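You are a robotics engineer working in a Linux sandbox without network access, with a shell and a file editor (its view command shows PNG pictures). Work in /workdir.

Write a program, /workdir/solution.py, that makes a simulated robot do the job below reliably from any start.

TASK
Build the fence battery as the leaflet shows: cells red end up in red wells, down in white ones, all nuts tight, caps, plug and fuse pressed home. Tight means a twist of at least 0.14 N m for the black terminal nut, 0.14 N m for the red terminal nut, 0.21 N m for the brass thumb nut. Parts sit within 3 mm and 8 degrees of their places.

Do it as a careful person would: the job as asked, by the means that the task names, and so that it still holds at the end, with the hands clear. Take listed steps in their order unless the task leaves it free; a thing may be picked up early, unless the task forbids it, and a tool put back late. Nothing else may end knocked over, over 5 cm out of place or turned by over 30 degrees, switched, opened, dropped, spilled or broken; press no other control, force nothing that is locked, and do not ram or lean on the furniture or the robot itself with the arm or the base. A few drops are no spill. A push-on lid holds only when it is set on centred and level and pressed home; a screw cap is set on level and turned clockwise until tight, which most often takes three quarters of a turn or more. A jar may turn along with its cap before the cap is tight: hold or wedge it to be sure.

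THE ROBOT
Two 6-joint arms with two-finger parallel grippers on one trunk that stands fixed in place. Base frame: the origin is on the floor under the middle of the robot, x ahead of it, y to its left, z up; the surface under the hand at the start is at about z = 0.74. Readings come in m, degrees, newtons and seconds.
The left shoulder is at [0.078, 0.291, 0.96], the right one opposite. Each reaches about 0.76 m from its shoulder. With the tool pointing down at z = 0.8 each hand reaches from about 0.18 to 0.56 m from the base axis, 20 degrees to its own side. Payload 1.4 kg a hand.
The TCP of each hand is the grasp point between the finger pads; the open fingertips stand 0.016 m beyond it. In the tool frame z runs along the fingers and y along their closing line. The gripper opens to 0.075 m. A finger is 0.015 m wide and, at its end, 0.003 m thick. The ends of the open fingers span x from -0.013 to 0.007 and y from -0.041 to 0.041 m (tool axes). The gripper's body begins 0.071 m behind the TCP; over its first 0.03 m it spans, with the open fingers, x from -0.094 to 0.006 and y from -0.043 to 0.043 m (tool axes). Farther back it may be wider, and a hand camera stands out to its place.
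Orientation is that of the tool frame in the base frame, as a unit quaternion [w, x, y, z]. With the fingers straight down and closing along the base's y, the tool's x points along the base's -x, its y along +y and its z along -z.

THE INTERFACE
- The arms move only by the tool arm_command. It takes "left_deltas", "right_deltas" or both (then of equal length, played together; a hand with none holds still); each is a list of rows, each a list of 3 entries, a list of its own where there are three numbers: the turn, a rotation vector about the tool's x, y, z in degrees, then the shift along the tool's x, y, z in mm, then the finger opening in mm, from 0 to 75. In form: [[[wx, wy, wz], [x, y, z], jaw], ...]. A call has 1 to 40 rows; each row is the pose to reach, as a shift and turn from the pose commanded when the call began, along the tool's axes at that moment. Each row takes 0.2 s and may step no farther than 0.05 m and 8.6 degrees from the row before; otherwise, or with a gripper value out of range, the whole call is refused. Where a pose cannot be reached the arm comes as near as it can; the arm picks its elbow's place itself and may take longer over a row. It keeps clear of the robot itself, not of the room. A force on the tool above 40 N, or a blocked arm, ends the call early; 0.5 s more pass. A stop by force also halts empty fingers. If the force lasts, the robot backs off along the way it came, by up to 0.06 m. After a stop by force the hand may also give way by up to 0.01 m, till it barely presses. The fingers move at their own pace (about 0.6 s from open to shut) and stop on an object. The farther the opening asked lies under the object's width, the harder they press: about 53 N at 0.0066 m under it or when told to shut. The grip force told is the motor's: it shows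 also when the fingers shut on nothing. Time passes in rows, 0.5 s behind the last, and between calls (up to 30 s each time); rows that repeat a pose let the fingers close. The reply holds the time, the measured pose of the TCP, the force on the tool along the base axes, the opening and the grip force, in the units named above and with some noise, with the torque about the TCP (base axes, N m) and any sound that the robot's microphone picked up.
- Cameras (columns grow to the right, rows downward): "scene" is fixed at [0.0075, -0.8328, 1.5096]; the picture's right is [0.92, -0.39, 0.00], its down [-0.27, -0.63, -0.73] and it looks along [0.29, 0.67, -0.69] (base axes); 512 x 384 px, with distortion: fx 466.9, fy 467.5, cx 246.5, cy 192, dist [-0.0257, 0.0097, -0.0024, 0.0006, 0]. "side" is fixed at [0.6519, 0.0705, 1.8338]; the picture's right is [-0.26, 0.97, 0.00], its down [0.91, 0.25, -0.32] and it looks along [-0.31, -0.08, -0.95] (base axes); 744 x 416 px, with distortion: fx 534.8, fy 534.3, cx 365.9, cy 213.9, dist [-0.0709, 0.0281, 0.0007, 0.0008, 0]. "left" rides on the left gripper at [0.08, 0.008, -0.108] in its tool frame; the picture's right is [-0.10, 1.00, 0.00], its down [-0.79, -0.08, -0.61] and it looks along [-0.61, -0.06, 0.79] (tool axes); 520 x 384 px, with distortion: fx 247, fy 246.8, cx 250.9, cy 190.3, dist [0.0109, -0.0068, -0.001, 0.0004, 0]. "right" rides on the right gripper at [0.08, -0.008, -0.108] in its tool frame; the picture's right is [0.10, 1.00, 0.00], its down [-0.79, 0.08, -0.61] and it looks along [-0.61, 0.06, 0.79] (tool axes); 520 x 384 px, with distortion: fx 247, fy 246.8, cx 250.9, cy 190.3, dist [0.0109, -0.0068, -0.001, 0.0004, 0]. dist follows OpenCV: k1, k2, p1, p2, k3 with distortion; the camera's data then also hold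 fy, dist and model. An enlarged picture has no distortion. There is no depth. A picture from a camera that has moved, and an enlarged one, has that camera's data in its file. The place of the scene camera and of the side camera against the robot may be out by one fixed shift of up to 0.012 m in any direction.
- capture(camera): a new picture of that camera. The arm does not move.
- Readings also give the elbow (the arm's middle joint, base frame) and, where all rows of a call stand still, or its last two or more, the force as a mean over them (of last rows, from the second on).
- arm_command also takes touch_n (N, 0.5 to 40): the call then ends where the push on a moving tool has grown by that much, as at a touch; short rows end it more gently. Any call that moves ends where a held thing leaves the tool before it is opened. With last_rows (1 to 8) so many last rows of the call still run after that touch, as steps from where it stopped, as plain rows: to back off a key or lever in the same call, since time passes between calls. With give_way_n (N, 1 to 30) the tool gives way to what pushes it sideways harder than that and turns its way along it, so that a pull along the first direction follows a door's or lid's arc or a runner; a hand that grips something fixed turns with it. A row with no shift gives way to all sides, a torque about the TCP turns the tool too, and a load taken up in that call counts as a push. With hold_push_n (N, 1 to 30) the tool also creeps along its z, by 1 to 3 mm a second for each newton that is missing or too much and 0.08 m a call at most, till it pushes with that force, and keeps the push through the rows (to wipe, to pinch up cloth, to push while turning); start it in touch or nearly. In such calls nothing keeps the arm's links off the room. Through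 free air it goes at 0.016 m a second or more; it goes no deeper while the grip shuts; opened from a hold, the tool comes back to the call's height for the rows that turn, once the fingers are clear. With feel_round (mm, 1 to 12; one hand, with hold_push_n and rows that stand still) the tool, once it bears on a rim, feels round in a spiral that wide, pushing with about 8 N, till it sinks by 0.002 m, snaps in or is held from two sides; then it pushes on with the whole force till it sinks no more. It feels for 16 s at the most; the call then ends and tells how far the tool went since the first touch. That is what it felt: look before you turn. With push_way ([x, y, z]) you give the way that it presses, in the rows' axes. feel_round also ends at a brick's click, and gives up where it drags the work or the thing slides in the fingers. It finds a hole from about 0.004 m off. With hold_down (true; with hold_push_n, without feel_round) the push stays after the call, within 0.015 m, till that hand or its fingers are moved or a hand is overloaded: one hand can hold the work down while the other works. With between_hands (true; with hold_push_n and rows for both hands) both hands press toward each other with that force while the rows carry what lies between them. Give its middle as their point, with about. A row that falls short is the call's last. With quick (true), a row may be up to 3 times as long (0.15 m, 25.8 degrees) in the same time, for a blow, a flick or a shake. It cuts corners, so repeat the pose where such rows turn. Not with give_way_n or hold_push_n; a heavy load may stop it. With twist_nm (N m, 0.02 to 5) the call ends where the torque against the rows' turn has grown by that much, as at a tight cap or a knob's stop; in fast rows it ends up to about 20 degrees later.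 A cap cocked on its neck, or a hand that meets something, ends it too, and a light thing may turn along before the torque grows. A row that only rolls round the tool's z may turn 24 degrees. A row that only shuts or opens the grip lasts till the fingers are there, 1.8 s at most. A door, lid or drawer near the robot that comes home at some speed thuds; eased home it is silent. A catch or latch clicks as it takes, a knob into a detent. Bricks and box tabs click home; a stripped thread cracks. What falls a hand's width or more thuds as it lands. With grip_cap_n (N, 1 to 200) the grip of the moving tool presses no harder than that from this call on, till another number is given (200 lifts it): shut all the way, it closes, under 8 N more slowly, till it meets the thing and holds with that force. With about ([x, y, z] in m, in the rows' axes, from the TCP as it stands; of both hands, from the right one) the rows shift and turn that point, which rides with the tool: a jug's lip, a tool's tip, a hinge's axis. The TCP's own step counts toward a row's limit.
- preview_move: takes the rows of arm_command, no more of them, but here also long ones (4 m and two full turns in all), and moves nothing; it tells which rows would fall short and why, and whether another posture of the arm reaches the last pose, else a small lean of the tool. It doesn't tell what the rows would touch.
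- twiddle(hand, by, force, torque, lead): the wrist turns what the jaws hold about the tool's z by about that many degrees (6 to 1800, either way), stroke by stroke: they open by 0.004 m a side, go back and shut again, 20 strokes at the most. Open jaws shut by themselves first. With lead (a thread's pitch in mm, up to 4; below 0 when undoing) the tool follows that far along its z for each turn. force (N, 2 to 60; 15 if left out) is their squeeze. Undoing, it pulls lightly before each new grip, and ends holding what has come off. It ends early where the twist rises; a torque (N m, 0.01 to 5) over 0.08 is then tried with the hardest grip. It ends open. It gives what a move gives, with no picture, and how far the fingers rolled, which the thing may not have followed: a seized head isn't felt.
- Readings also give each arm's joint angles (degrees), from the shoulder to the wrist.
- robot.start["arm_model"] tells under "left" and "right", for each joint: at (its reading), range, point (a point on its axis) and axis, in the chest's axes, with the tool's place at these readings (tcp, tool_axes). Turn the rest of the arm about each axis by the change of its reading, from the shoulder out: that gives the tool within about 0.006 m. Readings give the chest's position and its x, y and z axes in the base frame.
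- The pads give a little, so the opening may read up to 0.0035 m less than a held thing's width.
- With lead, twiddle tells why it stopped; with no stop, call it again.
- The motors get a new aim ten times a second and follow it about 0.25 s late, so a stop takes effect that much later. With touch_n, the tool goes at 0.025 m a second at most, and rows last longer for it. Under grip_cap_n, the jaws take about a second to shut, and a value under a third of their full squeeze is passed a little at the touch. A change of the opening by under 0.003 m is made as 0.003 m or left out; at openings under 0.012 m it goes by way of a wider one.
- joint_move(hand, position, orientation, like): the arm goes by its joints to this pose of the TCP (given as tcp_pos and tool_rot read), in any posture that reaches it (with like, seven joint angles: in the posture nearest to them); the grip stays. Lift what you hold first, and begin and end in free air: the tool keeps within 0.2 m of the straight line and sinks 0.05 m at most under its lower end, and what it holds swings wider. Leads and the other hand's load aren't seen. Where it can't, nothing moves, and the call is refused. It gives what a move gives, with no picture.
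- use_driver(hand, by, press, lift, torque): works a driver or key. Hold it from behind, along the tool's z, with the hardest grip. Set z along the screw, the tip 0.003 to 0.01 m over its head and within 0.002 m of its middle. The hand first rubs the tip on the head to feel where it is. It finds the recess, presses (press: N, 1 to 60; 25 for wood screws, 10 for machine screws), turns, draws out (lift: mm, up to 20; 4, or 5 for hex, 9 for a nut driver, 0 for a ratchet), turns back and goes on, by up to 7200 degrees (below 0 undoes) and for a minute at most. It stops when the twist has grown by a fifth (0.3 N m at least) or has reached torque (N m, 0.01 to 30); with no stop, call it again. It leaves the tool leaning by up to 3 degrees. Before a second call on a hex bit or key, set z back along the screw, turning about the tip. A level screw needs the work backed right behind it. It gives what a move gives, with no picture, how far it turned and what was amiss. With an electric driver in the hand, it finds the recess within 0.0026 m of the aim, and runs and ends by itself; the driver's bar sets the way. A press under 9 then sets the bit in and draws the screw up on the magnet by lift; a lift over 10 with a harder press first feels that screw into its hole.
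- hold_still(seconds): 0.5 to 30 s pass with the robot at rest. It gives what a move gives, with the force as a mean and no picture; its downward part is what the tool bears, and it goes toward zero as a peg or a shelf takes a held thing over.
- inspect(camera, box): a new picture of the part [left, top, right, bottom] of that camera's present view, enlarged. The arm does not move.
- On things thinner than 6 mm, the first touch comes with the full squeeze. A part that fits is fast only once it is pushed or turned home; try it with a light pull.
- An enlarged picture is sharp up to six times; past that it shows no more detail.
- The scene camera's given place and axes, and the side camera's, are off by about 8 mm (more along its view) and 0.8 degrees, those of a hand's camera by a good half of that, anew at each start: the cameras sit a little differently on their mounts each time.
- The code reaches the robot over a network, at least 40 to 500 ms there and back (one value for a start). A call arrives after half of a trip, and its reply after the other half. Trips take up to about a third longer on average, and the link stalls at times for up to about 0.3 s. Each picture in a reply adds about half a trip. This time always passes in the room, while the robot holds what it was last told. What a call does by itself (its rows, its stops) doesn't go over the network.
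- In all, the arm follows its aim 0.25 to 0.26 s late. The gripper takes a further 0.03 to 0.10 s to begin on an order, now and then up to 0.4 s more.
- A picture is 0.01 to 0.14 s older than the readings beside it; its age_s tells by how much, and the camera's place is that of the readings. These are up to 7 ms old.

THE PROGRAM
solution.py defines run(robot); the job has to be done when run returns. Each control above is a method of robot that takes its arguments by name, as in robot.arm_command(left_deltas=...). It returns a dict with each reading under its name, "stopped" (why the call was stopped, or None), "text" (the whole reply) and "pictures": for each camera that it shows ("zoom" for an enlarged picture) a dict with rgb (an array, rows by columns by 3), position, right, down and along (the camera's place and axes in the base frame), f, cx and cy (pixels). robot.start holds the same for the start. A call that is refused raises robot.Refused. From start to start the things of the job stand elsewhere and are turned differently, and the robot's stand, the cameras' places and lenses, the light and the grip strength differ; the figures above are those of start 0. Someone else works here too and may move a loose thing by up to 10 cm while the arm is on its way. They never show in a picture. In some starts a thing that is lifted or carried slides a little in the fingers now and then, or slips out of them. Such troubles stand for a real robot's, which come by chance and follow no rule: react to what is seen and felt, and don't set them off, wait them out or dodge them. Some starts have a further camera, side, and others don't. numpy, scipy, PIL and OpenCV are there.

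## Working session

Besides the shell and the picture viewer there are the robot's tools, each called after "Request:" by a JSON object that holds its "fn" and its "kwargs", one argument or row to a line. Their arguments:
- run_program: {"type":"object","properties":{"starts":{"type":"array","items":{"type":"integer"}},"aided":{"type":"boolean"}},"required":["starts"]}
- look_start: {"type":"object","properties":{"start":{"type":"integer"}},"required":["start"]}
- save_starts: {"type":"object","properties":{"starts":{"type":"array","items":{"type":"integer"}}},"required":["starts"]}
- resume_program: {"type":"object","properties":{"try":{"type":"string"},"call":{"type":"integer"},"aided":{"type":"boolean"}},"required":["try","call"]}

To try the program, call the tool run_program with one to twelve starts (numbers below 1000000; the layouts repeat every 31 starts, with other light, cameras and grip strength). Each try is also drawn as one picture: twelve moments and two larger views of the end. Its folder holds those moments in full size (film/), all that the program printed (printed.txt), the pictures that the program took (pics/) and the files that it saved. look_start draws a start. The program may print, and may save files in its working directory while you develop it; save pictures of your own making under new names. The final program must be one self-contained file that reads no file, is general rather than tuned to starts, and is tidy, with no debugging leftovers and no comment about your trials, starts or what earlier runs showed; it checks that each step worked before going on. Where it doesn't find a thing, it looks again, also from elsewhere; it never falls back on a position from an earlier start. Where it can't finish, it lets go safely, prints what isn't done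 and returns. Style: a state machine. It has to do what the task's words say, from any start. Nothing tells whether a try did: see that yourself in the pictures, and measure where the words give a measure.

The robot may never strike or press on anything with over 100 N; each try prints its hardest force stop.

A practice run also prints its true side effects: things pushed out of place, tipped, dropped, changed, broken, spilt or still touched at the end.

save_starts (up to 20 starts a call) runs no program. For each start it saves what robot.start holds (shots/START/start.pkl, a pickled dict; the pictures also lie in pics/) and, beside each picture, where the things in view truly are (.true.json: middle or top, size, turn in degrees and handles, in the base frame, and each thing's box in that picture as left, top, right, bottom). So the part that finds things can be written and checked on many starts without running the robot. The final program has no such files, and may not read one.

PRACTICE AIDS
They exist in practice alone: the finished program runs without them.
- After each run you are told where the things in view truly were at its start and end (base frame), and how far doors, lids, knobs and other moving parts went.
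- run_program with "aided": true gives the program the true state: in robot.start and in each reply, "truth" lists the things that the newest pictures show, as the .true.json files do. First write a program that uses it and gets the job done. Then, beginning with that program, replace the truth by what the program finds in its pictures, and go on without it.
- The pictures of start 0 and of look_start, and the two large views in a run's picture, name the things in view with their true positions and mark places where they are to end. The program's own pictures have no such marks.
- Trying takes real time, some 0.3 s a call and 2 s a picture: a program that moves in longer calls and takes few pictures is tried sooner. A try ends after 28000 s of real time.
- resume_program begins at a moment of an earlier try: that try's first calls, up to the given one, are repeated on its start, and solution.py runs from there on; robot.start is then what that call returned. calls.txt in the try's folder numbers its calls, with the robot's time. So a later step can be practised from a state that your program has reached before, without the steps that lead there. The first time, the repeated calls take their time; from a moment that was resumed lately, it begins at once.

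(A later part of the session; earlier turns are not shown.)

```bash
cd /workdir && cat src/d_arm.py
```

```text
# ---------------------------------------------------------------- one arm

JOINTS = [0, 1, 3, 4, 5, 6]
DEAD_BAND = np.array([.15, 1.15, .9, .7, .8, .68]) * DEG
SHAKE_NEAR, SHAKE_FAR = np.array([[.6, 3.5, -4., 2.3, .9, 1.15], [.6, 4.3, -5.3, 2.9, .9, 1.15]]) * DEG
SHAKE_ROWS = np.array([2, 1, 1, 1, 2, 2])
STIFFNESS = np.array([80., 80, 80, 10, 10, 10])
WRIST = np.array([0, 0, 0, 1, 1, 1])
FINGERTIP = np.array([0, 0, .016])
CAMERA_SIZE = np.array([520, 384])


class Chain:
    """The kinematics of an arm as its motors tell them."""

    SQUARE = np.array([0, 0, 90, 90, 90, 0]) * DEG
    LEAST_BEND = 16 * DEG
    HAND = np.array([[-44, 0, -82, 74], [68, 0, -129, 31], [-5, 33, -4, 21], [-5, -33, -4, 21], [-53, 0, -159, 81]]) * MM
    BODY = np.array([[0, 0, -77, 158, 424, 20, 0], [38, 300, -19, 0, 0, 76, 75]]) * MM

    def __init__(self, start, side):
        model, chest = start['arm_model'][side], np.array(start['chest position'])
        self.zero = np.array(model['at'])[JOINTS] * DEG
        self.low, self.high = (np.array(model['range'])[JOINTS] * DEG).T
        self.points, self.axes = np.array(model['point'])[JOINTS] + chest, unit(np.array(model['axis'])[JOINTS])
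        self.tool = frame(model['tcp'] + chest, Rotation.from_matrix(np.transpose(model['tool_axes'])).as_matrix())
        tool, points, axes = self.forward(self.SQUARE)
        wrist = np.r_[points[5, :2], points[4, 2]]
        self.wrist_in_tool, self.wrist_length = apply(inv(tool), wrist), norm(wrist - points[3])
        self.shoulder, self.upper, self.fore = points[1] - points[0], norm(points[2] - points[1]), points[3] - points[2]
        self.signs = np.sign(axes[np.arange(6), [2, 1, 1, 1, 0, 2]])

    def forward(self, q):
        """The tool's pose, and the joints' points and axes."""
        turns = turn(self.axes * (q - self.zero)[..., None])
        rot, pos, points, axes = np.eye(3), np.zeros(q.shape[:-1] + (3,)), [], []
        for i in range(6):
            points.append(rot @ self.points[i] + pos)
            rot = rot @ turns[..., i, :, :]
            axes.append(rot @ self.axes[i])
            pos = points[i] - rot @ self.points[i]
        return frame(pos, rot) @ self.tool, np.stack(points, -2), np.stack(axes, -2)

    def jacobian(self, q):
        pose, points, axes = self.forward(q)
        return pose, np.vstack([np.cross(axes, pose[:3, 3] - points).T, axes.T])

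    def clearance(self, q):
        """How far the hand (balls) keeps from the robot's shelf and shoulders (rounded boxes)."""
        balls = apply(self.forward(q)[0], self.HAND[:, :3]) - self.points[0] * UP
        balls[..., 1] = np.abs(balls[..., 1])
        beyond = np.abs(balls[..., None, :] - self.BODY[:, :3]) - self.BODY[:, 3:6]
        return (norm(beyond.clip(0), axis=-1) - self.BODY[:, 6] - self.HAND[:, 3:]).min((-1, -2))

    def inverse(self, goal):
        """Joint angles for tool poses, and how much more the elbow is bent than it has to be."""
        wrist = goal[..., :3, 3] + goal[..., :3, :3] @ self.wrist_in_tool - self.points[0]
        heading = np.arctan2(wrist[..., 1], wrist[..., 0])
        rot = about(2, -heading) @ goal[..., :3, :3] @ DOWNWARD
        pitch, side = np.arctan2(-rot[..., 0, 2], rot[..., 2, 2]), -np.arcsin(np.clip(rot[..., 1, 2], -1, 1))
        roll = np.arctan2(rot[..., 1, 0], rot[..., 1, 1])
        ahead = norm(wrist[..., :2], axis=-1) - self.wrist_length * np.sin(pitch) - self.shoulder[0]
        above = wrist[..., 2] + self.wrist_length * np.cos(pitch) - self.shoulder[2]
        fore = norm(self.fore)
        cosine = (ahead ** 2 + above ** 2 - self.upper ** 2 - fore ** 2) / (2 * self.upper * fore)
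        bend = np.arccos(np.clip(cosine, -1, np.cos(self.LEAST_BEND)))
        lean = np.arctan2(ahead, above) - np.arctan2(fore * np.sin(bend), self.upper + fore * np.cos(bend))
        elbow = bend - np.arctan2(self.fore[0], self.fore[2])
        angles = np.stack([heading, lean, elbow, -pitch - lean - elbow, side, roll], -1)
        return self.SQUARE + self.signs * angles, np.arccos(np.clip(cosine, -1, 1)) - self.LEAST_BEND


class Calibration:
    """Where the hand's camera truly is at given motor angles, learnt from views of a known thing.

    The unknowns: the arm's base, the camera's mount, and for each joint an offset, its play and a ripple."""

    SPREAD = np.r_[30 * MM, 30 * MM, 10 * MM, .8 * DEG, .8 * DEG, 4 * DEG, [1.2 * MM] * 3, [.3 * DEG] * 3,
                   np.array([1, 1, 1, 3, 3, 3]) * DEG, [.04 * DEG] * 6, [.15 * DEG] * 12]
    USUAL = np.r_[np.zeros(18), np.array([.17, .06, .01, .02, .095, .07]) * DEG, np.zeros(12)]
    NOISE = np.r_[[.4 * MM] * 3, [.07 * DEG] * 3]

    def __init__(self, chain, mount):
        self.chain, self.mount = chain, mount
        self.x, self.seen = self.USUAL.copy(), []

    def offsets(self, q, way):
        fixed, play, sine, cosine = self.x[12:].reshape(4, 6)
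        return fixed - play * way + sine * np.sin(2 * q) + cosine * np.cos(2 * q)

    def base(self):
        foot = frame(self.chain.points[0])
        return foot @ screw(self.x[:6]) @ inv(foot)

    def true_mount(self):
        return self.mount @ screw(self.x[6:12])

    def camera(self, q, way):
        return self.base() @ self.chain.forward(q + self.offsets(q, way))[0] @ self.true_mount()

    def _slopes(self, q, way):
        base = self.base()
        tool, points, axes = self.chain.forward(q + self.offsets(q, way))
        pose, points, axes = base @ tool @ self.true_mount(), apply(base, points), axes @ base[:3, :3].T
        joints = np.vstack([np.cross(axes, pose[:3, 3] - points).T, axes.T])
        foot = np.eye(6)
        foot[:3, 3:] = -skew(pose[:3, 3] - points[0])
        terms = [joints * factor for factor in (1, -way, np.sin(2 * q), np.cos(2 * q))]
        return pose, np.hstack([foot, np.kron(np.eye(2), pose[:3, :3]), *terms])

    def learn(self, q, way, pose, covariance):
        self.seen = self.seen[:14] + self.seen[14:][-45:]
        self.seen.append((q, way, pose, inv(covariance + np.diag(self.NOISE ** 2))))
        for _ in range(3 if len(self.seen) < 6 else 1):
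            normal, pull = np.diag(self.SPREAD ** -2.), (self.USUAL - self.x) / self.SPREAD ** 2
            for q, way, pose, weight in self.seen:
                guess, slopes = self._slopes(q, way)
                miss = gap(guess, pose)
                trust = 1 / (1 + miss @ weight @ miss / 40) if len(self.seen) > 5 else 1
                normal += trust * slopes.T @ weight @ slopes
                pull += trust * slopes.T @ weight @ miss
            self.x = self.x + np.linalg.solve(normal, pull)


class Arm:
    """Moves one arm in true coordinates and takes pictures with its camera."""

    PAD_GIVE = 1.2

    def __init__(self, robot, side):
        self.robot, self.side, self.sign = robot, side, 1 if side == 'left' else -1
        self.chain = Chain(robot.start, side)
        self.way, self.jaw, self.load, self.shunned = np.zeros(6), 75., None, []
        self.droop, self.droop_weight = np.array([0, .6, 1.4, 0, 0, 0]) * DEG, np.array([np.inf, .5, .2, np.inf, np.inf, np.inf])
        self._note(robot.start)
        self.aim, self.goal, self.adrift = self.q.copy(), self.q.copy(), True
        first = View(robot.start['pictures'][side])
        self.lens = first.f, first.centre
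        self.given_mount = inv(self.chain.forward(self.q)[0]) @ first.read
        self.calibration = Calibration(self.chain, self.given_mount)

    # -- readings and kinematics

    def _note(self, reply):
        self.reply = reply
        q = np.array(reply[self.side + '_joint angles'])[JOINTS] * DEG
        pose, jac = self.chain.jacobian(q)
        miss = reply[self.side + '_tcp_pos'] - pose[:3, 3]
        self.q = q + jac[:3].T @ np.linalg.solve(jac[:3] @ jac[:3].T + .02 * np.eye(3), miss)
        self.opening = reply[self.side + '_opening'] / MM
        self.force = np.array(reply.get(self.side + '_mean force', reply[self.side + '_force']))

    @property
    def mount(self):
        return self.calibration.mount

    def tool_at(self, q, way=0.):
        return self.calibration.camera(q, way) @ inv(self.mount)

    def tool(self):
        return self.tool_at(self.q, self.way)

    def solve(self, goal):
        """Motor angles that put the true tool at the goals, and the angle to spare; below zero: out of reach."""
        cal, chain = self.calibration, self.chain
        link, bend = chain.inverse(inv(cal.base()) @ goal @ self.mount @ inv(cal.true_mount()))
        q = link - cal.offsets(link - cal.offsets(link, 0.), 0.)
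        low, high = chain.low + 4 * DEG, chain.high - 4 * DEG
        return np.clip(q, low, high), np.minimum(bend, np.minimum(q - low, high - q).min(-1))

    def spare(self, goal, push=0.):
        """The angle to spare when pushing down at these goals, where nearness to the body counts as well."""
        q, spare = self.solve(goal)
        aims = q + self.strain(q, -push * UP, FINGERTIP) if push else q
        return np.minimum(spare, (self.chain.clearance(aims) - 8 * MM) * 15)

    def bearing(self, point):
        way = point - apply(self.calibration.base(), self.chain.points[0])
        return np.arctan2(way[..., 1], way[..., 0])

    # -- motion

    def anchor(self):
        """Make the commanded pose a known one, which it is not at the start and after a stop."""
        pose = self.chain.forward(self.aim)[0]
        turned = np.roll(Rotation.from_matrix(pose[:3, :3]).as_quat(), 1)
        with suppress(self.robot.Refused):
            self._note(self.robot.joint_move(hand=self.side, position=pose[:3, 3].tolist(), orientation=turned.tolist(),
                                             like=np.insert(self.aim / DEG, 2, 0).tolist()))
            self.adrift = bool(self.reply['stopped'])

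    def send(self, aims, jaw=None, **options):
        """Play a list of aims for the motors, one row each; True if they all ran."""
        self.jaw = self.jaw if jaw is None else float(np.clip(jaw, 0, 75))
        if self.adrift:
            self.anchor()
        for i in range(0, len(aims), 40):
            chunk = np.array(aims[i:i + 40])
            steps = inv(self.chain.forward(self.aim)[0]) @ self.chain.forward(chunk)[0]
            rows = [[(rotvec(s[:3, :3]) / DEG).tolist(), (s[:3, 3] / MM).tolist(), self.jaw] for s in steps]
            self._note(self.robot.arm_command(**{self.side + '_deltas': rows}, **options))
            for change in np.diff(np.vstack([self.aim, chunk]), axis=0):
                self.way = np.clip(self.way + change / (DEAD_BAND + .1 * DEG), -1, 1)
            self.aim = chunk[-1]
            if self.reply['stopped'] or any('out of reach' in name for name in self.reply):
                self.aim, self.goal, self.adrift = self.rest_aim(self.q), self.q.copy(), True
                return False
        return True

    def steps(self, start, waypoints, length=.036, angle=7 * DEG):
        """Motor angles along straight lines in joint space, in steps that a row may take."""
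        path = []
        for q in waypoints:
            poses = self.chain.forward(np.linspace(start, q, 9))[0]
            way = 8 * gap(poses[:-1], poses[1:])
            n = int(np.ceil(max(norm(way[:, :3], axis=1).max() / length, norm(way[:, 3:], axis=1).max() / angle,
                                np.abs(q - start).max() / (1.3 * angle), .1)))
            path += [start + (q - start) * k / n for k in range(1, n + 1)]
            start = q
        return path

    def line(self, start, goal, step=.01):
        """Motor angles along the straight way between two true poses."""
        way = gap(start, goal)
        n = int(np.ceil(max(norm(way[:3]) / step, norm(way[3:]) / (5 * DEG), .1)))
        return list(self.solve(moved(start, np.outer(np.arange(1, n + 1) / n, way)))[0])

    def strain(self, q, force, point):
        """How far the aims must lie beyond q for this point of the tool to push with this force."""
        tool, points, axes = self.chain.forward(np.asarray(q))
        return np.cross(axes, apply(tool, point) - points) @ force / STIFFNESS

    def rest_aim(self, q, push=0.):
        """The aims with which the motors would stand at q without friction, pushing the load down with that force."""
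        aim = q + self.droop * self.chain.jacobian(q)[1][2]
        if self.load is None:
            return aim + self.strain(q, -push * UP, FINGERTIP)
        return aim + self.strain(q, (self.load.kind.weight - push) * UP, self.load.in_hand[:3, 3])

    def follow(self, path, jaw=None, rest=1, push=0., **options):
        """Run along motor angles, leading each joint by its friction."""
        aims, last, lead = [], self.goal, np.clip((self.aim - self.rest_aim(self.goal, push)) / DEAD_BAND, -1, 1)
        for q in path:
            lead = np.clip(lead + (q - last) / (.25 * DEG), -1, 1)
            aims.append(self.rest_aim(q, push) + .8 * lead * DEAD_BAND)
            last = q
        self.goal, pace = last, 2 if options.get('quick') else 1
        return self.send(self.steps(self.aim, aims, pace * .048, pace * 8.3 * DEG) + aims[-1:] * rest, jaw, **options)

    def tremble(self, aims, size=1., jaw=None, **options):
        """Play aims with a tremble that takes the friction out of the joints and dies away at the end."""
        far = np.clip((abs(self.chain.jacobian(self.q)[1][2, 1]) - .3) / .25, 0, 1)
        rows = np.arange(-len(aims), 8)[:, None] // SHAKE_ROWS
        sizes = np.minimum(1, 1 - .7 * (rows + 1) * SHAKE_ROWS / 8) * (-1.) ** rows * size
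        aims = np.array(aims + aims[-1:] * 10) + np.vstack([sizes, np.zeros((2, 6))]) * (SHAKE_NEAR + far * (SHAKE_FAR - SHAKE_NEAR))
        done = self.send(self.steps(self.aim, aims, .1, 16 * DEG), jaw, quick=True, **options)
        self.way = self.way * (size == 0)
        return done

    def shake(self, path, jaw=None, push=0.):
        """Run along motor angles, trembling; the downward push may be one number for each step.

        Friction counts in the force that stops the arm, so after a stop it goes on with less of a tremble."""
        aims, first = [self.rest_aim(q, f) for q, f in zip(path, push * np.ones(len(path)))], 0
        for size in 1, .7, .4:
            self.goal = path[-1]
            if self.tremble(aims[first:], size, jaw):
                return
            first = norm(np.array(path) - self.q, axis=1).argmin()
        raise Trouble(f'the {self.side} arm is blocked')

    def settle(self, goal, within, tries, point=(0, 0, 0)):
        """Bring the tool in free air to a nearby pose, exactly; returns by how much the point misses its place."""
        q = self.solve(goal)[0]
        lever = self.chain.jacobian(q)[1][2]
        for attempt in range(tries):
            self.shake(self.steps(self.goal, [q], .008, 2 * DEG))
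            self.droop_weight = .9 * self.droop_weight + lever ** 2
            self.droop = self.droop + np.clip(q - self.q, -.7 * DEG, .7 * DEG) * lever / self.droop_weight
            miss = norm((apply(self.tool(), point) - apply(goal, point)) * [1, 1, .6])
            if miss < within + attempt * .6 * MM:
                break
        return miss

    def landing(self, target):
        """The turns of the shoulder and the wrist that bring the foot of the load to a pose, and the foot's slopes."""
        tool, jac = self.tool(), self.chain.jacobian(self.q)[1]
        foot = tool @ self.load.in_hand
        slopes = np.vstack([jac[:3] - skew(foot[:3, 3] - tool[:3, 3]) @ jac[3:], jac[5]])
        turns = np.zeros(6)
        turns[[1, 3, 4, 5]] = np.linalg.solve(slopes[:, [1, 3, 4, 5]], gap(foot, target)[[0, 1, 2, 5]] * [1, 1, 1, self.load.kind.sides > 0])
        return turns, slopes

    def trim(self, target, within=.8 * MM, tries=2):
        """Set the wrist so that the shoulder alone will bring the foot of the load down on the target."""
        for attempt in range(tries + 1):
            turns, slopes = self.landing(target)
            miss = slopes @ (turns * WRIST)
            miss = norm((miss - slopes[:, 1] * miss[2] / slopes[2, 1]) * [1, 1, 1, .04])
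            if miss < within + attempt * .3 * MM or attempt == tries:
                return miss
            self.tremble([self.aim + turns * WRIST * (.7 if attempt else 1)] * 2, WRIST)

    def land(self, target, beyond=7 * MM):
        """Lower the load by the shoulder alone, on an arc that friction cannot bend."""
        turns, slopes = self.landing(target)
        shoulder = np.eye(6)[1]
        first = shoulder * (self.rest_aim(self.q) + DEAD_BAND - self.aim)
        rest = shoulder * (turns[1] - beyond / slopes[2, 1])
        self.send([self.aim + first + rest * k for k in (0, .25, .5, .75, 1, 1)])
        self.goal = self.q.copy()

    def set_jaw(self, jaw, rows=3, **options):
        self.send([self.aim] * rows, jaw, **options)

    # -- pictures

    def pixels(self, camera, points):
        p = apply(inv(camera), points)
        return self.lens[1] + self.lens[0] * p[..., :2] / np.maximum(p[..., 2:], .02)

    def look(self, points=None, zoom=6.):
        """A picture, enlarged round the given true points if there are any."""
        low, high = np.zeros(2), CAMERA_SIZE
        if points is not None:
            uv = np.clip(self.pixels(self.calibration.camera(self.q, self.way), points), 0, CAMERA_SIZE)
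            half = CAMERA_SIZE / 2 * np.clip((np.ptp(uv, axis=0) / CAMERA_SIZE).max(), 1 / zoom, 1)
            middle = np.clip((uv.min(0) + uv.max(0)) / 2, half, CAMERA_SIZE - half)
            low, high = middle - half, middle + half
        view = View(self.robot.inspect(camera=self.side, box=[round(v) for v in (*low, *high)])['pictures']['zoom'])
        view.q, view.way = self.chain.inverse(view.read @ inv(self.given_mount))[0], self.way.copy()
        view.pose = self.calibration.camera(view.q, view.way)
        view.tool = view.pose @ inv(self.mount)
        view.riders = [(inv(self.mount), gripper_shadow(self.opening))]
        if self.load:
            view.riders.append((inv(self.mount) @ self.load.in_hand, self.load.kind.shape))
        return view

    def gripping(self, width):
        return abs(self.opening - (width - self.PAD_GIVE)) < 2.2

    def find_fingers(self):
        """Measure where the camera sits on the gripper; True if the fingers showed clearly."""
        mount = self.given_mount
        for jaw, zoom, spread in ((60, 1.5, 6 * MM), (16, 4, 1.5 * MM), (60, 4, .7 * MM)):
            self.set_jaw(jaw, 4)
            shape = Shape(*fingers(self.opening))
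            view = self.look(apply(self.tool(), shape.corners[shape.corners[:, 2] > -.02] * 1.2), zoom)
            view.pose, view.riders = mount, []
            guess = search([view], np.eye(4), shape, [], [3 * spread] * 3 + [0], spread / 4)[0]
            fit = Fit([view], guess, shape, [], [spread] * 3 + [.004] * 3, MM + spread / 2, MM)
            mount = inv(fit.pose) @ mount
        self.calibration.mount = mount
        return fit.score > .6
```

```bash
cd /workdir && cat src/g_bench.py
```

```text
# ---------------------------------------------------------------- the bench

class Bench:
    """What is known of the table, and the arms that work on it."""

    def __init__(self, robot):
        self.arms = self.left, self.right = Arm(robot, 'left'), Arm(robot, 'right')
        self.holder, self.leaflet, self.trays, self.parts, self.doubted = None, [], [], [], []
        self.holder_lost, self.taken = False, []

    def scene(self, *but):
        """All that is known to stand on the table, as (pose, shape)."""
        fixed = [] if self.holder is None else [(self.holder, HOLDER)]
        return [TABLE] + fixed + self.leaflet + self.trays + [(p.pose, p.kind.shape) for p in self.parts if p not in but and p.pose is not None]

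    def relief(self, arm, *but):
        return Relief(self.scene(*but) + [(arm.calibration.base(), STAND)])

    # -- moving about

    def travel(self, arm, goal, jaw=None, rest=2):
        """Go to a pose in free air, over whatever stands in the way."""
        jaw = arm.jaw if jaw is None else jaw
        relief, start = self.relief(arm), arm.tool_at(arm.goal)
        skin = hand_points(arm.opening if arm.load else max(jaw, arm.opening))
        if arm.load:
            skin = np.vstack([skin, apply(arm.load.in_hand, arm.load.kind.skin)])
        routes = []
        for height in min(start[2, 3], goal[2, 3]) + np.array([0, .02, .04, .06, .085, .11, .14, .17, .2]):
            over = [raised(pose, max(0, height - pose[2, 3])) for pose in (start, goal)]
            up, down = arm.line(start, over[0], .025), arm.line(over[1], goal, .025)
            across = arm.steps(up[-1], [arm.solve(over[1])[0]])
            angles = np.array(arm.steps(up[-1], across, .008, 2 * DEG))
            poses = arm.tool_at(angles)
            ends = np.minimum(*(norm(gap(poses, pose) * [1, 1, 1, .1, .1, .1], axis=1) for pose in (start, goal)))
            points = apply(raised(poses, -np.minimum(ends * .6, .028)), skin)
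            short = (np.minimum(ends * .4, .012) - 2 * MM - np.minimum(relief.room(points), arm.chain.clearance(angles))).max()
            routes.append((max(short, 0), len(routes), [up, across, down]))
            if short <= 0:
                break
        path, last = [], arm.goal
        for leg in min(routes)[2]:
            if np.abs(leg[-1] - last).max() > 1e-3:
                path, last = path + path[-1:] + leg, leg[-1]
        if not arm.follow(path or [last], jaw, rest):
            raise Trouble(f'the {arm.side} arm was stopped on its way')

    def park(self, arm):
        spot = frame([.22, arm.sign * .44, .97], pointing(arm.sign * 25 * DEG, 10 * DEG))
        if norm(apply(arm.calibration.base(), spot[:3, 3]) - arm.tool()[:3, 3]) > .03:
            self.travel(arm, arm.calibration.base() @ spot, rest=0)

    def check_fingers(self, arm):
        for y, tilt in ((.14, 5), (.05, 15), (.22, 0)):
            self.travel(arm, frame([.3, arm.sign * y - .08, .96], pointing(0, tilt * DEG)))
            if arm.find_fingers():
                return
        raise Trouble(f'the {arm.side} fingers did not show clearly in their camera')

    def other(self, arm):
        return self.left if arm is self.right else self.right

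    def take_turn(self, arm):
        """Have the other arm make room."""
        self.park(self.other(arm))

    # -- looking

    def in_sight(self, arm, tools, points):
        """For each tool pose, whether all the points show above the fingers and, where they can, beyond the shelf."""
        camera = tools @ arm.mount
        uv, tips = arm.pixels(camera, points), arm.pixels(arm.mount, np.array([[.007, 0, .02]]))[0]
        eye, spots = (apply(inv(arm.calibration.base()), p) for p in (camera[..., None, :3, 3], points))
        passing = spots + (eye - spots) * (SHELF_EDGE[2] - spots[:, 2:]) / (eye[..., 2:] - spots[:, 2:])
        hidden = (passing[..., 0] < SHELF_EDGE[0]) & (spots[:, 0] > SHELF_EDGE[0] + .03)
        return ((uv > 2) & (uv < [CAMERA_SIZE[0] - 2, tips[1]])).all((-1, -2)) & ~hidden.any(-1)

    def vantage(self, arm, points, far=.24, heading=0., slant=20 * DEG, lowest=.9):
        """A tool pose from which the camera sees the points: best that far off, along that heading and slant."""
        target, relief = points.mean(0), self.relief(arm)
        grid = np.meshgrid(np.arange(-90, 91, 30) * DEG, np.arange(0, 51, 10) * DEG, np.array([10, 18, 26]) * DEG, far * np.array([1, 1.2, 1.45, 1.8]))
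        turned, tilt, off, distance = (g.ravel() for g in grid)
        tilt = tilt - 10 * DEG
        rot = pointing(arm.bearing(target) + turned, tilt)
        sight = np.c_[-np.sin(off), 0 * off, np.cos(off)] * distance[:, None] + arm.mount[:3, 3]
        tools = frame(target - (rot @ sight[..., None])[..., 0], rot)
        cost = (np.abs(turned - heading) + 2 * np.abs(tilt + off - slant) + 1.5 * (distance / far - 1)
                + 5 * ~self.in_sight(arm, tools, points) + 50 * (arm.spare(tools) < 2 * DEG) + 50 * (tools[:, 2, 3] < lowest))
        skin = hand_points(75)
        for k in np.argsort(cost):
            if cost[k] < 50 and relief.room(apply(raised(tools[k], -.015), skin)) > .01:
                return tools[k]
        return None

    def learn_from(self, arm, view, fit):
        """Tell the arm's calibration where this fit of the holder puts its camera."""
        pose = self.holder @ inv(fit.pose) @ view.pose
        lever = np.eye(6)
        lever[:3, 3:] = -skew(pose[:3, 3] - self.holder[:3, 3])
        lever = lever @ np.kron(np.eye(2), self.holder[:3, :3])
        arm.calibration.learn(view.q, view.way, pose, lever @ inv(fit.info + np.eye(6)) @ lever.T)

    def find_holder(self):
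        arm = self.right
        for pos, yaw, tilt in (((.32, -.12, .98), 0, 18), ((.28, -.2, .97), 0, 3), ((.42, -.08, .98), 0, 25),
                               ((.32, -.02, .97), 0, 12), ((.34, -.3, .98), 0, 20)):
            self.travel(arm, frame(pos, pointing(yaw * DEG, tilt * DEG)))
            view = arm.look()
            fit = spot_holder(view)
            if fit:
                tcp = frame(arm.tool()[:3, 3])
                upright = tcp @ frame(rot=turn(np.cross(fit.pose[:3, 2], UP))) @ inv(tcp) @ fit.pose
                self.holder = level([*upright[:2, 3], TABLE_Z], yaw_of(upright))
                self.learn_from(arm, view, fit)
                return
        raise Trouble('the cell holder was not found')

    def find_holder_again(self):
        """Look for the holder, with all that is fitted to it, after it has been moved."""
        fitted = [(inv(self.holder) @ p.pose, p.kind.shape) for p in self.parts if p.fitted]
        for arm, heading in product((self.right, self.left), np.array([0, 45, -45]) * DEG):
            self.take_turn(arm)
            if self.go_to_see(arm, apply(self.holder, circle(.17, 4) - [.04, 0, 0]), .38, heading, lowest=.99):
                fit = spot_holder(arm.look(), fitted)
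                if fit:
                    self.shift_holder(level([*fit.pose[:2, 3], TABLE_Z], yaw_of(fit.pose)))
                    self.holder_lost = False
                    return
        raise Trouble('the cell holder was not found again')

    def gaze(self, arm, target, heading, tilt, roll, far):
        """A tool pose from which the camera sees the target clear of the fingers; None if there is none."""
        rot = pointing(arm.bearing(target) + heading * DEG, tilt * DEG) @ about(0, roll * DEG)
        pos = target - rot @ (unit(np.array([-.33, 0, .94])) * far + arm.mount[:3, 3])
        pos[2] = max(pos[2], .925)
        return frame(pos, rot) if arm.spare(frame(pos, rot)) > 0 and pos[0] > .22 else None

    def calibrate(self, arm):
        """Learn the arm's errors from views of the holder; returns these views."""
        target, views = apply(self.holder, [-.01, 0, .03]), []
        for heading, tilt, roll, far in ((0, 20, 0, .33), (35, 30, -6, .3), (60, 8, 6, .27), (20, 0, -6, .26), (0, 36, 6, .28),
                                         (-25, 5, 6, .3), (-60, 10, -6, .27), (-40, 30, 0, .3), (0, 12, 0, .23)):
            goals = (self.gaze(arm, target, heading, tilt + more, roll, far + more * .002) for more in range(0, 40, 6))
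            goal = next((g for g in goals if g is not None), None)
            if goal is None:
                continue
            self.travel(arm, goal)
            view = arm.look(apply(self.holder, HOLDER.corners * 1.15) if arm.calibration.seen else None)
            fit = Fit([view], self.holder, HOLDER, [], [.01] * 3 + [.03] * 3, .013) if arm.calibration.seen else None
            if not fit or fit.score < .62:
                fit = spot_holder(view)
            if fit:
                self.learn_from(arm, view, fit)
                view.pose = self.holder @ inv(fit.pose) @ view.pose
                views.append(view)
        if len(arm.calibration.seen) < 4:
            raise Trouble(f'the {arm.side} camera saw too little of the holder')
        return views

    def see_holder(self, arm, near):
        """The holder's pose as this arm sees it round a point; what is known of its place follows suit."""
        corners = apply(self.holder, HOLDER.corners)
        view, others = arm.look(corners[norm((corners - near)[:, :2], axis=1) < .1], 3), self.scene()[2:]
        spread = [.002, .002, .001, .004, .004, .01]
        fit = Fit([view], self.holder, HOLDER, others, spread, 4 * MM, 2 * MM)
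        if fit.score < .5:
            guess = search([view], self.holder, HOLDER, others, [.016, .016, 0, 6 * DEG], 2 * MM, 5 * MM)[0]
            fit = plainest(iter([fit, Fit([view], guess, HOLDER, others, spread, 4 * MM, 2 * MM)]))
        if fit.score < .3:
            self.holder_lost = True
            raise Trouble('the cell holder is not where it was seen')
        local = apply(inv(fit.pose), near)
        self.shift_holder(level([*near[:2], TABLE_Z], yaw_of(fit.pose)) @ frame([*-local[:2], 0]))
        return fit.pose

    def shift_holder(self, pose):
        for part in self.parts:
            if part.fitted:
                part.pose = pose @ inv(self.holder) @ part.pose
        self.holder = pose

    def find_leaflet(self, views):
        """Where the leaflet stands behind the holder; if it does not show, the room there is kept free."""
        pose, score = search(views, self.holder @ frame([.24, 0, 0]), LEAFLET, self.scene(), [.1, .08, 0, 16 * DEG], 6 * MM, 8 * MM)
        self.leaflet = [(pose if score > .3 else self.holder @ frame([.17, 0, 0]), LEAFLET)]

    def find_tray(self, arm):
        """Find the tray on this arm's side of the holder; returns close views of it and of the table round it."""
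        shape, guess, views = LEFT_TRAY if arm is self.left else RIGHT_TRAY, self.holder @ frame([.03, arm.sign * .3, 0]), []
        for heading in np.array([0, 45, -45]) * DEG:
            if self.go_to_see(arm, apply(guess, circle(.16, 4)), .38, heading, lowest=.98):
                views.append(arm.look())
                pose, score = search(views, guess, shape, self.scene(), [.11, .07, 0, 14 * DEG], 6 * MM, 10 * MM)
                if score > .35:
                    tiles = self.survey(arm, self.patches(pose))
                    pose = search(tiles, pose, shape, self.scene(), [.012, .012, 0, 2 * DEG], 2 * MM, 10 * MM)[0]
                    fit = Fit(tiles, pose, shape, self.scene(), [.004, .004, 1e-5, 1e-5, 1e-5, .02], 8 * MM, 5 * MM)
                    self.trays.append((fit.pose, shape))
                    return tiles
        raise Trouble(f'the {arm.side} tray was not found')

    def go_to_see(self, arm, points, *how, **more):
        pose = self.vantage(arm, points, *how, **more)
        if pose is not None:
            self.travel(arm, pose)
        return pose is not None

    @staticmethod
    def patches(tray):
        """Spots that cover a tray and the table round it."""
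        return apply(tray, [(x, y * (-1) ** i, .015) for i, x in enumerate((.16, .04, -.08, -.2)) for y in (-.14, 0, .14)])

    def survey(self, arm, spots, heading=0.):
        """Pictures of the patches of table round these spots."""
        views = []
        for spot in spots:
            patch = spot + circle(.11, 8)
            eye = (arm.tool() @ arm.mount)[:3, 3]
            if not views or not self.in_sight(arm, arm.tool(), patch) or unit(eye - spot)[2] < .78:
                self.go_to_see(arm, patch, .33, heading, lowest=.93)
            views.append(arm.look(patch))
        return views

    # -- parts

    def locate(self, views, kinds, least=.45):
        """Find in these views the parts of these kinds whose places are not known."""
        for kind in kinds:
            missing = [p for p in self.parts if p.kind is kind and p.pose is None and p.in_hand is None]
            known, sightings = [thing for thing in self.scene()[1:] if thing[1] not in (LEFT_TRAY, RIGHT_TRAY)], []
            parts = [(p.pose, p.kind.shape) for p in self.parts if p.pose is not None and p.kind is not GUARD]
            for rests in (kind.standing, kind.fallen, kind.propped) if missing else ():
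                found = [(score, view, pose) for view in views if rests
                         for score, pose in candidates(view.without(parts), kind, rests, self.trays, known, len(missing) + 1)
                         if self.may_lie(view, kind, pose)]
                found = sorted(found, key=lambda f: -f[0])[:5 * len(missing) + 3]
                sightings += [Sighting(view, kind, pose, self.scene()) for _, view, pose in found]
                best = agreed(sightings, known, [at for k, at in self.doubted if k is kind])
                if len(best) >= len(missing) and best[len(missing) - 1].score > .6:
                    break
            for part, seen in zip(missing, best if missing else ()):
                part.pose = seen.pose if seen.score > least else None

    def may_lie(self, view, kind, pose):
        """Whether this is a free place on a tray or on the table."""
        middle = apply(pose, kind.shape.middle)
        ring = middle * [1, 1, 0] + TABLE_Z * UP + circle(kind.shape.radius + .012, 24)
        ground = LOOKS['table'](*view.sample(view.smooth, view.pixels(ring)[None])[0].T)
        ground |= cast(self.scene(), view.pose[:3, 3], unit(ring - view.pose[:3, 3]))[2] != 'table'
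        taken = any(norm(p.middle - middle) < .016 for p in self.parts if p.pose is not None)
        low = heights(self.scene(*self.parts), middle[None])[0] < TRAY_Z + .015
        return low and not taken and (on_tray(self.trays, middle) or ground.mean() > .65)

    def lose(self, part):
        part.last_seen, part.pose = part.middle, None
        self.doubted.append((part.kind, part.last_seen))

    def look_in_seat(self, part, step):
        """See whether a part that was lost near its seat has come to rest there."""
        seat, shape = self.holder @ step.seat, part.kind.shape
        arm = self.left if step.seat[1, 3] > 0 else self.right
        if part.last_seen is None or norm((part.last_seen - seat[:3, 3])[:2]) > .06:
            return
        self.take_turn(arm)
        points = np.vstack([shape.around(raised(seat, height), 6 * MM) for height in (0, step.mouth)])
        if self.go_to_see(arm, points, slant=30 * DEG, lowest=.92):
            seat, view = self.see_holder(arm, seat[:3, 3]) @ step.seat, arm.look(points)
            seen = max((Sighting(view, part.kind, raised(seat, height), self.scene(), seated=True)
                        for height in np.arange(0, step.mouth + 4 * MM, 8 * MM)), key=lambda s: s.score)
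            part.pose = seen.pose if seen.score > .45 else None

    def look_for(self, part):
        """Search for a lost part: round the place where it was last, then everywhere, from changing sides."""
        near = self.trays[part.kind in LEFT_KINDS][0][:3, 3] if part.last_seen is None else part.last_seen
        first = self.left if apply(inv(self.holder), near)[1] > 0 else self.right
        close = near * [1, 1, 0] + TRAY_Z * UP + np.vstack([[0, 0, 0], circle(.11, 6)])
        middle = apply(self.holder, [(x, y, .01) for x, y in ((-.14, -.07), (-.14, .07), (.15, .07), (.15, -.07))])
        rounds = [(first, close, 0)]
        for heading in np.array([0, 60, -60]) * DEG:
            for arm in first, self.other(first):
                tray = next(pose for pose, shape in self.trays if (shape is LEFT_TRAY) == (arm is self.left))
                rounds.append((arm, np.vstack([self.patches(tray), middle]), heading))
        for arm, spots, heading in rounds:
            self.take_turn(arm)
            self.locate(self.survey(arm, spots, heading), [part.kind], .3 if heading else .45)
            if part.pose is not None:
                return
        raise Trouble(f'a {part.kind.name} was not found')

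    def free_spots(self, part):
        """Places on the trays at which a part can be set down."""
        grid = [(x, y, .009) for x in np.arange(-.135, .14, .03) for y in np.arange(-.105, .11, .03)]
        spots = np.vstack([apply(pose, grid) for pose, _ in self.trays])
        reach = max(.022, part.kind.shape.radius * .7)
        ground = spots[:, None] + 2 * MM * UP + np.vstack([circle(reach * k, 16) for k in (.1, .55, 1)])
        tried = [any(norm(spot - other) < .04 for other in self.taken) for spot in spots]
        return spots[(Relief(self.scene(part)).room(ground) >= .008) & ~np.array(tried)]
```

```bash
cd /workdir && cat src/h_plan.py src/j_job.py
```

```text
# ---------------------------------------------------------------- choosing grips

HEADINGS = np.arange(36) * 10 * DEG
TILTS = np.arange(0, 46, 5) * DEG


def grip_pose(heading, tilt, height):
    """The tool's pose in the frame of a part when the pads meet its axis at that height."""
    rot = pointing(heading, tilt)
    return frame(np.multiply.outer(height, UP) - rot @ [2 * MM, 0, .012], rot)


def grips_for(kind, pose):
    """The ways to hold a part that rests at this pose, the width held and what speaks against each.

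    The grips in one row differ only by a turn about the part's axis."""
    if lean_of(pose) > 45 * DEG:
        tilt, side = (g.reshape(-1, 1) for g in np.meshgrid(np.arange(-40, 46, 5) * DEG, [1, -1]))
        grips = grip_pose((1 - side) * np.pi / 2, tilt + side * np.pi / 2, kind.waist + 0 * tilt)
        return grips, np.ravel(kind.widths)[0] + 0 * tilt, .5 * np.abs(tilt)
    hold, tilt, heading = (g.reshape(-1, len(HEADINGS)) for g in np.meshgrid(kind.holds, TILTS, HEADINGS, indexing='ij'))
    grips = grip_pose(heading, tilt, hold + .004 * np.cos(tilt) + .005 * np.sin(tilt))
    quarter = np.arange(len(HEADINGS)) % 18
    widths = kind.widths if np.isscalar(kind.widths) else np.select([quarter == 0, quarter == 9], kind.widths, 0)
    return grips, widths + 0 * tilt, 70 * np.abs(hold - kind.holds[0]) + .9 * np.abs(tilt - 10 * DEG) ** 1.5 + 6 * np.maximum(0, tilt - 25 * DEG)


def pose_costs(arm, relief, tools, widths, gaps, lift, push=0.):
    """What speaks against each tool pose (infinite: impossible), and the opening that suits it best."""
    spare = np.minimum(arm.spare(tools, push), arm.spare(raised(tools, lift)))
    cost, jaw, widths = np.full(spare.shape, np.inf), np.zeros(spare.shape), widths + np.zeros(spare.shape)
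    penalty = [[-MM, 0, 1.5 * MM, 3 * MM, 5 * MM, 8 * MM, 12 * MM], [1e3, 7, 3, 1.3, .5, .15, 0]]
    for width in np.unique(widths[(widths > 0) & (spare > 0)]):
        able = (spare > 0) & (widths == width)
        shut = relief.room(apply(tools[able], hand_points(width)))
        options = np.array([np.interp(np.minimum(shut, relief.room(apply(tools[able], hand_points(min(75, width + 2 * g))))), *penalty)
                            + np.interp(g, [3, 5, 7, 10], [2, .7, .25, 0]) for g in gaps])
        cost[able] = np.where(options.min(0) < 100, options.min(0), np.inf) + 1.5 * np.maximum(0, 1 - spare[able] / (20 * DEG)) ** 2
        jaw[able] = np.minimum(75, width + 2 * np.array(gaps)[options.argmin(0)])
    aside = wrap(np.arctan2(-tools[..., 0, 1], tools[..., 1, 1]) - arm.bearing(tools[..., :3, 3]))
    for pose in arm.shunned:
        unlike = norm(tools[..., :3, :3] - pose[:3, :3], axis=(-1, -2)) ** 2 + norm(tools[..., :3, 3] - pose[:3, 3], axis=-1) ** 2 / .015
        cost += 1.5 * np.exp(-2 * unlike)
    return cost + .15 * aside ** 2, jaw


class Pickup:
    """The best ways for an arm to pick up a part that rests at a pose."""

    def __init__(self, arm, relief, kind, pose):
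        grips, widths, extra = grips_for(kind, pose)
        cost, jaw = pose_costs(arm, relief, pose @ grips, widths, (5, 7, 10), .025)
        cost += extra
        best = np.isfinite(cost) & (cost.argsort(1).argsort(1) < (10 if kind.sides else 1))
        self.arm, self.relief, self.kind = arm, relief, kind
        self.grips, self.widths, self.costs, self.jaws = grips[best], widths[best], cost[best], jaw[best]


class Move:
    """The best way to bring a part from a pickup to one of several poses, each with its extra cost."""

    def __init__(self, pickup, targets, lift, extra=0., push=0.):
        self.arm, self.pickup, self.cost, self.final = pickup.arm, pickup, np.inf, False
        if not len(pickup.grips):
            return
        cost, jaw = pose_costs(self.arm, pickup.relief, targets @ pickup.grips[:, None], pickup.widths[:, None], (3, 5, 7), lift, push)
        total = cost + extra + pickup.costs[:, None]
        i, k = np.unravel_index(total.argmin(), total.shape)
        self.cost, self.target, self.release_to = total[i, k], targets[k], jaw[i, k]
        self.grip, self.width, self.open_to = pickup.grips[i], pickup.widths[i], pickup.jaws[i]


class Turning:
    """The best way for an arm to turn a nut down to its seat: a grip, and the angle it can sweep clockwise from there."""

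    def __init__(self, arm, relief, kind, seat):
        grips, _, extra = grips_for(kind, seat)
        cost = pose_costs(arm, relief, seat @ grips, kind.widths, (7,), .025)[0] + .5 * extra
        worst = np.maximum.accumulate([np.roll(cost, k, 1) for k in range(20)])[3:]
        total = worst + 6 / HEADINGS[3:20, None, None]
        n, *best = np.unravel_index(total.argmin(), total.shape)
        self.arm, self.cost, self.sweep, self.target = arm, total.min(), HEADINGS[3 + n], seat
        self.grip, self.width, self.open_to = grips[tuple(best)], kind.widths, kind.widths + 14


def ways_round(kind, pose):
    """The poses in which a part takes the same place."""
    return pose @ level([0, 0, 0], np.arange(kind.sides) * 2 * np.pi / kind.sides if kind.sides else HEADINGS)


def cheapest(moves):
    return min(moves, key=lambda move: move.cost)


def to_seat(bench, pickup, step, resting=None):
    """The best move to a seat; a part that is already resting in its mouth keeps its way round."""
    targets = ways_round(step.kind, bench.holder @ step.seat)
    turning = 0. if resting is None else 5 * np.abs(wrap(yaw_of(targets) - yaw_of(resting)))
    move = Move(pickup, targets, step.mouth + .025, turning, step.push)
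    move.final = True
    return move


def reaches(bench, spots):
    """For each arm, how far these spots lie from its base."""
    return {arm: norm((spots - apply(arm.calibration.base(), arm.chain.points[0]))[:, :2], axis=1) for arm in bench.arms}


def pickups_of(bench, part, *absent):
    return [Pickup(arm, bench.relief(arm, part, *absent), part.kind, part.pose) for arm in bench.arms]


def plan_fitting(bench, part, step, entered, *absent):
    """The next move that brings a part to its seat: straight there, onto its foot, or to a free spot for the other arm."""
    kind, pickups, fallen = part.kind, pickups_of(bench, part, *absent), lean_of(part.pose) > 45 * DEG
    moves = [to_seat(bench, pickup, step, part.pose if entered else None) for pickup in pickups]
    if fallen and kind is not FUSE:
        moves = []
    elif cheapest(moves).cost < (100 if entered or kind is FUSE and not fallen else 3.5):
        return cheapest(moves)
    spots = bench.free_spots(part)
    far = reaches(bench, spots)
    for pickup, other in zip(pickups, pickups[::-1]):
        order = np.abs(far[pickup.arm] - .36) + .3 * norm(spots - part.middle, axis=1) if fallen else np.maximum(*far.values())
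        for spot in spread_out(spots[np.argsort(order)], 3):
            move = Move(pickup, *righted(kind, spot, pickup.arm)) if fallen else stood(pickup, spot)
            if np.isfinite(move.cost) and not fallen:
                move.cost += 1.5 + to_seat(bench, Pickup(other.arm, other.relief, kind, move.target), step).cost
            moves.append(move)
    return cheapest(moves or [stood(pickups[0], part.pose[:3, 3])])


def stood(pickup, spot):
    return Move(pickup, level(spot, HEADINGS[::3] if pickup.kind.sides else HEADINGS), .02)


def plan_clearing(bench, part, step, cost):
    """A neighbour that hems a part in and the move that takes it aside; None if no such move makes fitting it cost less."""
    near = [p for p in bench.parts if p is not part and p.pose is not None and not p.fitted and p.kind is not FUSE
            and lean_of(p.pose) < 45 * DEG and norm(p.middle - part.middle) < .11]
    if not near or plan_fitting(bench, part, step, False, *near).cost >= cost - 2:
        return None

    def hindrance(other):
        return min(pickup.costs.min(initial=20) for pickup in pickups_of(bench, part, other)) + 20 * norm(other.middle - part.middle)

    for other in sorted(near, key=hindrance):
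        spots = bench.free_spots(other)
        spots = spots[norm(spots - part.middle, axis=1) > .12]
        spots = spread_out(spots[np.argsort(np.maximum(*reaches(bench, spots).values()))], 5)
        moves = [stood(pickup, spot) for pickup in pickups_of(bench, other) for spot in spots]
        if moves and cheapest(moves).cost < 10:
            return other, cheapest(moves)
    return None


def plan_onward(bench, part, step, move, origin):
    """The next move of a held part: to the seat of the step if one is given, else to a free spot, else back to its origin."""
    pickup = copy(move.pickup)
    pickup.relief, pickup.grips = bench.relief(move.arm), inv(part.in_hand)[None]
    pickup.widths, pickup.jaws, pickup.costs = np.array([[move.width], [move.open_to], [0]])
    fitting = to_seat(bench, pickup, step) if step else None
    if fitting and fitting.cost < np.inf:
        return fitting
    spots = bench.free_spots(part)
    spots = spread_out(spots[np.argsort(norm(spots - move.arm.tool()[:3, 3], axis=1))], 8)
    targets = np.concatenate([origin[None]] + [level(spot, HEADINGS[::3]) for spot in spots])
    aside = Move(pickup, targets, .02, 5. * (np.arange(len(targets)) == 0))
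    if aside.cost == np.inf:
        aside.target, aside.release_to = origin, move.open_to
    return aside


def plan_turning(bench, part, step):
    best = cheapest([Turning(arm, bench.relief(arm, part), part.kind, bench.holder @ step.seat) for arm in bench.arms])
    if best.cost == np.inf:
        raise Trouble(f'no arm can turn the {part.kind.name}')
    return best


def righted(kind, spot, arm):
    """Where a fallen part may go: on its foot, if need be leaning a little, or else to lie more handily."""
    most = np.arctan2(kind.shape.solids[0].size.min(), kind.height / 2) * .55
    poses, extra = [], []
    for lean in np.array([-1, -.5, 0, .5, 1]) * min(most, 20 * DEG) if kind is not FUSE else ():
        poses += list(level(spot + UP * kind.shape.solids[0].size.max() * abs(np.sin(lean)), HEADINGS[::2]) @ frame(rot=about(1, lean)))
        extra += [1.5 * abs(lean) / most] * len(HEADINGS[::2])
    for side in (90, -90):
        poses.append(level(spot, arm.bearing(spot) + side * DEG) @ kind.fallen[0])
        extra.append(9.)
    return np.array(poses), .02, np.array(extra)


def spread_out(spots, count):
    chosen = []
    for spot in spots:
        if len(chosen) < count and all(norm(spot - other) > .04 for other in chosen):
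            chosen.append(spot)
    return chosen

# ---------------------------------------------------------------- the job

class Job:
    """The state machine: each state is a method that returns the next state."""

    PATIENCE = 10

    def __init__(self, robot):
        self.bench, self.todo, self.troubles = Bench(robot), list(STEPS), 0
        self.bench.parts = [Part(step.kind) for step in STEPS]
        self.refused, self.carry, self.part, self.state = robot.Refused, None, None, self.prepare

    def run(self):
        while self.state:
            try:
                self.state = self.state()
            except (Trouble, self.refused) as trouble:
                self.state = self.troubled(trouble)

    def troubled(self, trouble):
        print('Trouble:', trouble)
        self.troubles += 1
        if self.carry:
            self.carry.arm.shunned.append(self.carry.arm.tool())
        return self.recover if self.troubles < self.PATIENCE else self.give_up

    def entered(self):
        """Whether the part rests in the mouth over its seat."""
        return self.todo[0].entered(gap(self.bench.holder @ self.todo[0].seat, level(self.part.pose[:3, 3]))) and lean_of(self.part.pose) < 20 * DEG

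    def prepare(self):
        """Learn how the cameras sit, and find the holder."""
        bench = self.bench
        for arm in bench.arms:
            bench.take_turn(arm)
            bench.check_fingers(arm)
            arm.set_jaw(75, 1)
        bench.find_holder()
        return self.survey

    def survey(self):
        """Calibrate the next arm on the holder, and find its tray and the parts there."""
        bench = self.bench
        arm, kinds = (bench.left, LEFT_KINDS) if bench.trays else (bench.right, RIGHT_KINDS)
        bench.take_turn(arm)
        views = bench.calibrate(arm)
        if not bench.leaflet:
            bench.find_leaflet(views)
        tiles = bench.find_tray(arm)
        bench.locate(tiles, kinds, .6)
        bench.locate(tiles + views, kinds)
        return self.choose

    def choose(self):
        bench, self.carry = self.bench, None
        if len(bench.trays) < 2:
            return self.prepare if bench.holder is None else self.survey
        if not self.todo:
            return self.finish
        step = self.todo[0]
        if self.part is None:
            seat = (bench.holder @ step.seat)[:3, 3]
            loose = [p for p in bench.parts if p.kind is step.kind and not p.fitted]
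            self.part = min(loose, key=lambda p: np.inf if p.pose is None else norm(p.pose[:3, 3] - seat))
        if self.part.pose is None:
            return self.search
        return self.screw if step.twist and self.entered() else self.approach

    def search(self):
        self.bench.look_in_seat(self.part, self.todo[0])
        if self.part.pose is None:
            self.bench.look_for(self.part)
        return self.choose

    def approach(self):
        """Reach for the part, or first for a neighbour that hems it in."""
        bench, part, step = self.bench, self.part, self.todo[0]
        move = plan_fitting(bench, part, step, self.entered())
        if move.cost > 6 and not self.entered():
            part, move = plan_clearing(bench, part, step, move.cost) or (part, move)
        if part is not self.part and part.kind is step.kind:
            self.part = part
            return self.choose
        if move.cost == np.inf:
            bench.lose(part)
            raise Trouble(f'no arm can take the {part.kind.name} where it lies')
        self.carry = Carry(bench, part, step, move)
        return self.grasp if self.carry.approach() else self.choose

    def grasp(self):
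        carry = self.carry
        carry.straddle()
        entered = self.entered()
        carry.shut()
        if entered and carry.move.final:
            return self.seat
        carry.lift()
        carry.measure()
        return self.insert if carry.move.final else self.set_down

    def set_down(self):
        self.carry.set_down()
        return self.choose

    def insert(self):
        self.carry.bring(self.todo[0].mouth + .022)
        self.carry.aim()
        self.carry.enter()
        return self.seat

    def seat(self):
        carry, step = self.carry, self.todo[0]
        for attempt in range(5):
            carry.slide(attempt * 1.5 * DEG)
            if step.twist or step.push or carry.aim()[2] < 2 * MM:
                return self.press if step.push else self.release
        raise Trouble(f'the {step.kind.name} did not go home')

    def press(self):
        carry, step = self.carry, self.todo[0]
        for attempt in range(1, 4):
            if not step.entered(carry.aim()):
                break
            carry.press(step.push + attempt)
            if (carry.aim()[2] < 2 * MM or attempt == 3) and carry.is_fast():
                return self.release
            carry.slide(attempt * 2 * DEG)
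        raise Trouble(f'the {step.kind.name} could not be pressed home')

    def release(self):
        self.carry.let_go(self.carry.move.release_to)
        self.carry.withdraw()
        return self.screw if self.todo[0].twist else self.check

    def screw(self):
        self.carry = Screwing(self.bench, self.part, self.todo[0])
        self.carry.approach()
        self.carry.straddle()
        return self.run_down

    def run_down(self):
        self.carry.line_up()
        if self.carry.stalled():
            raise Trouble(f'the {self.part.kind.name} does not go down its thread')
        return self.tighten if self.carry.stroke() else self.run_down

    def tighten(self):
        self.carry.line_up()
        if not self.carry.tighten():
            return self.run_down
        self.carry.withdraw()
        return self.check

    def check(self):
        if not self.todo[0].home(self.carry.resting()):
            raise Trouble(f'the {self.part.kind.name} does not sit in its place')
        self.part.pose, self.part.fitted = self.bench.holder @ self.carry.seat, True
        self.todo.pop(0)
        self.part, self.troubles, self.bench.left.shunned, self.bench.right.shunned = None, 0, [], []
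        return self.choose

    def recover(self):
        """Get the hand clear, and go on from what is known. A fuse cannot stand, so it is not put aside."""
        bench, carry = self.bench, self.carry
        bench.left.adrift = bench.right.adrift = True
        if not (carry and carry.back_off()):
            self.carry = None
        if bench.holder_lost:
            bench.find_holder_again()
        if not self.carry:
            return self.choose
        carry.go_on(carry.part is self.part and (self.troubles % 3 or carry.kind is FUSE))
        return self.insert if carry.move.final else self.set_down

    def give_up(self):
        """Let go as gently as can be, and tell what is left."""
        if self.carry:
            with suppress(Trouble, self.refused):
                if self.carry.back_off():
                    self.carry.go_on(False)
                    self.carry.set_down()
            with suppress(self.refused):
                self.carry.arm.set_jaw(self.carry.move.open_to)
        print('Not done:', '; '.join(step.kind.name for step in self.todo))
        return self.finish

    def finish(self):
        for arm in self.bench.arms:
            with suppress(Trouble, self.refused):
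                self.bench.park(arm)
        return None


def run(robot):
    Job(robot).run()
```

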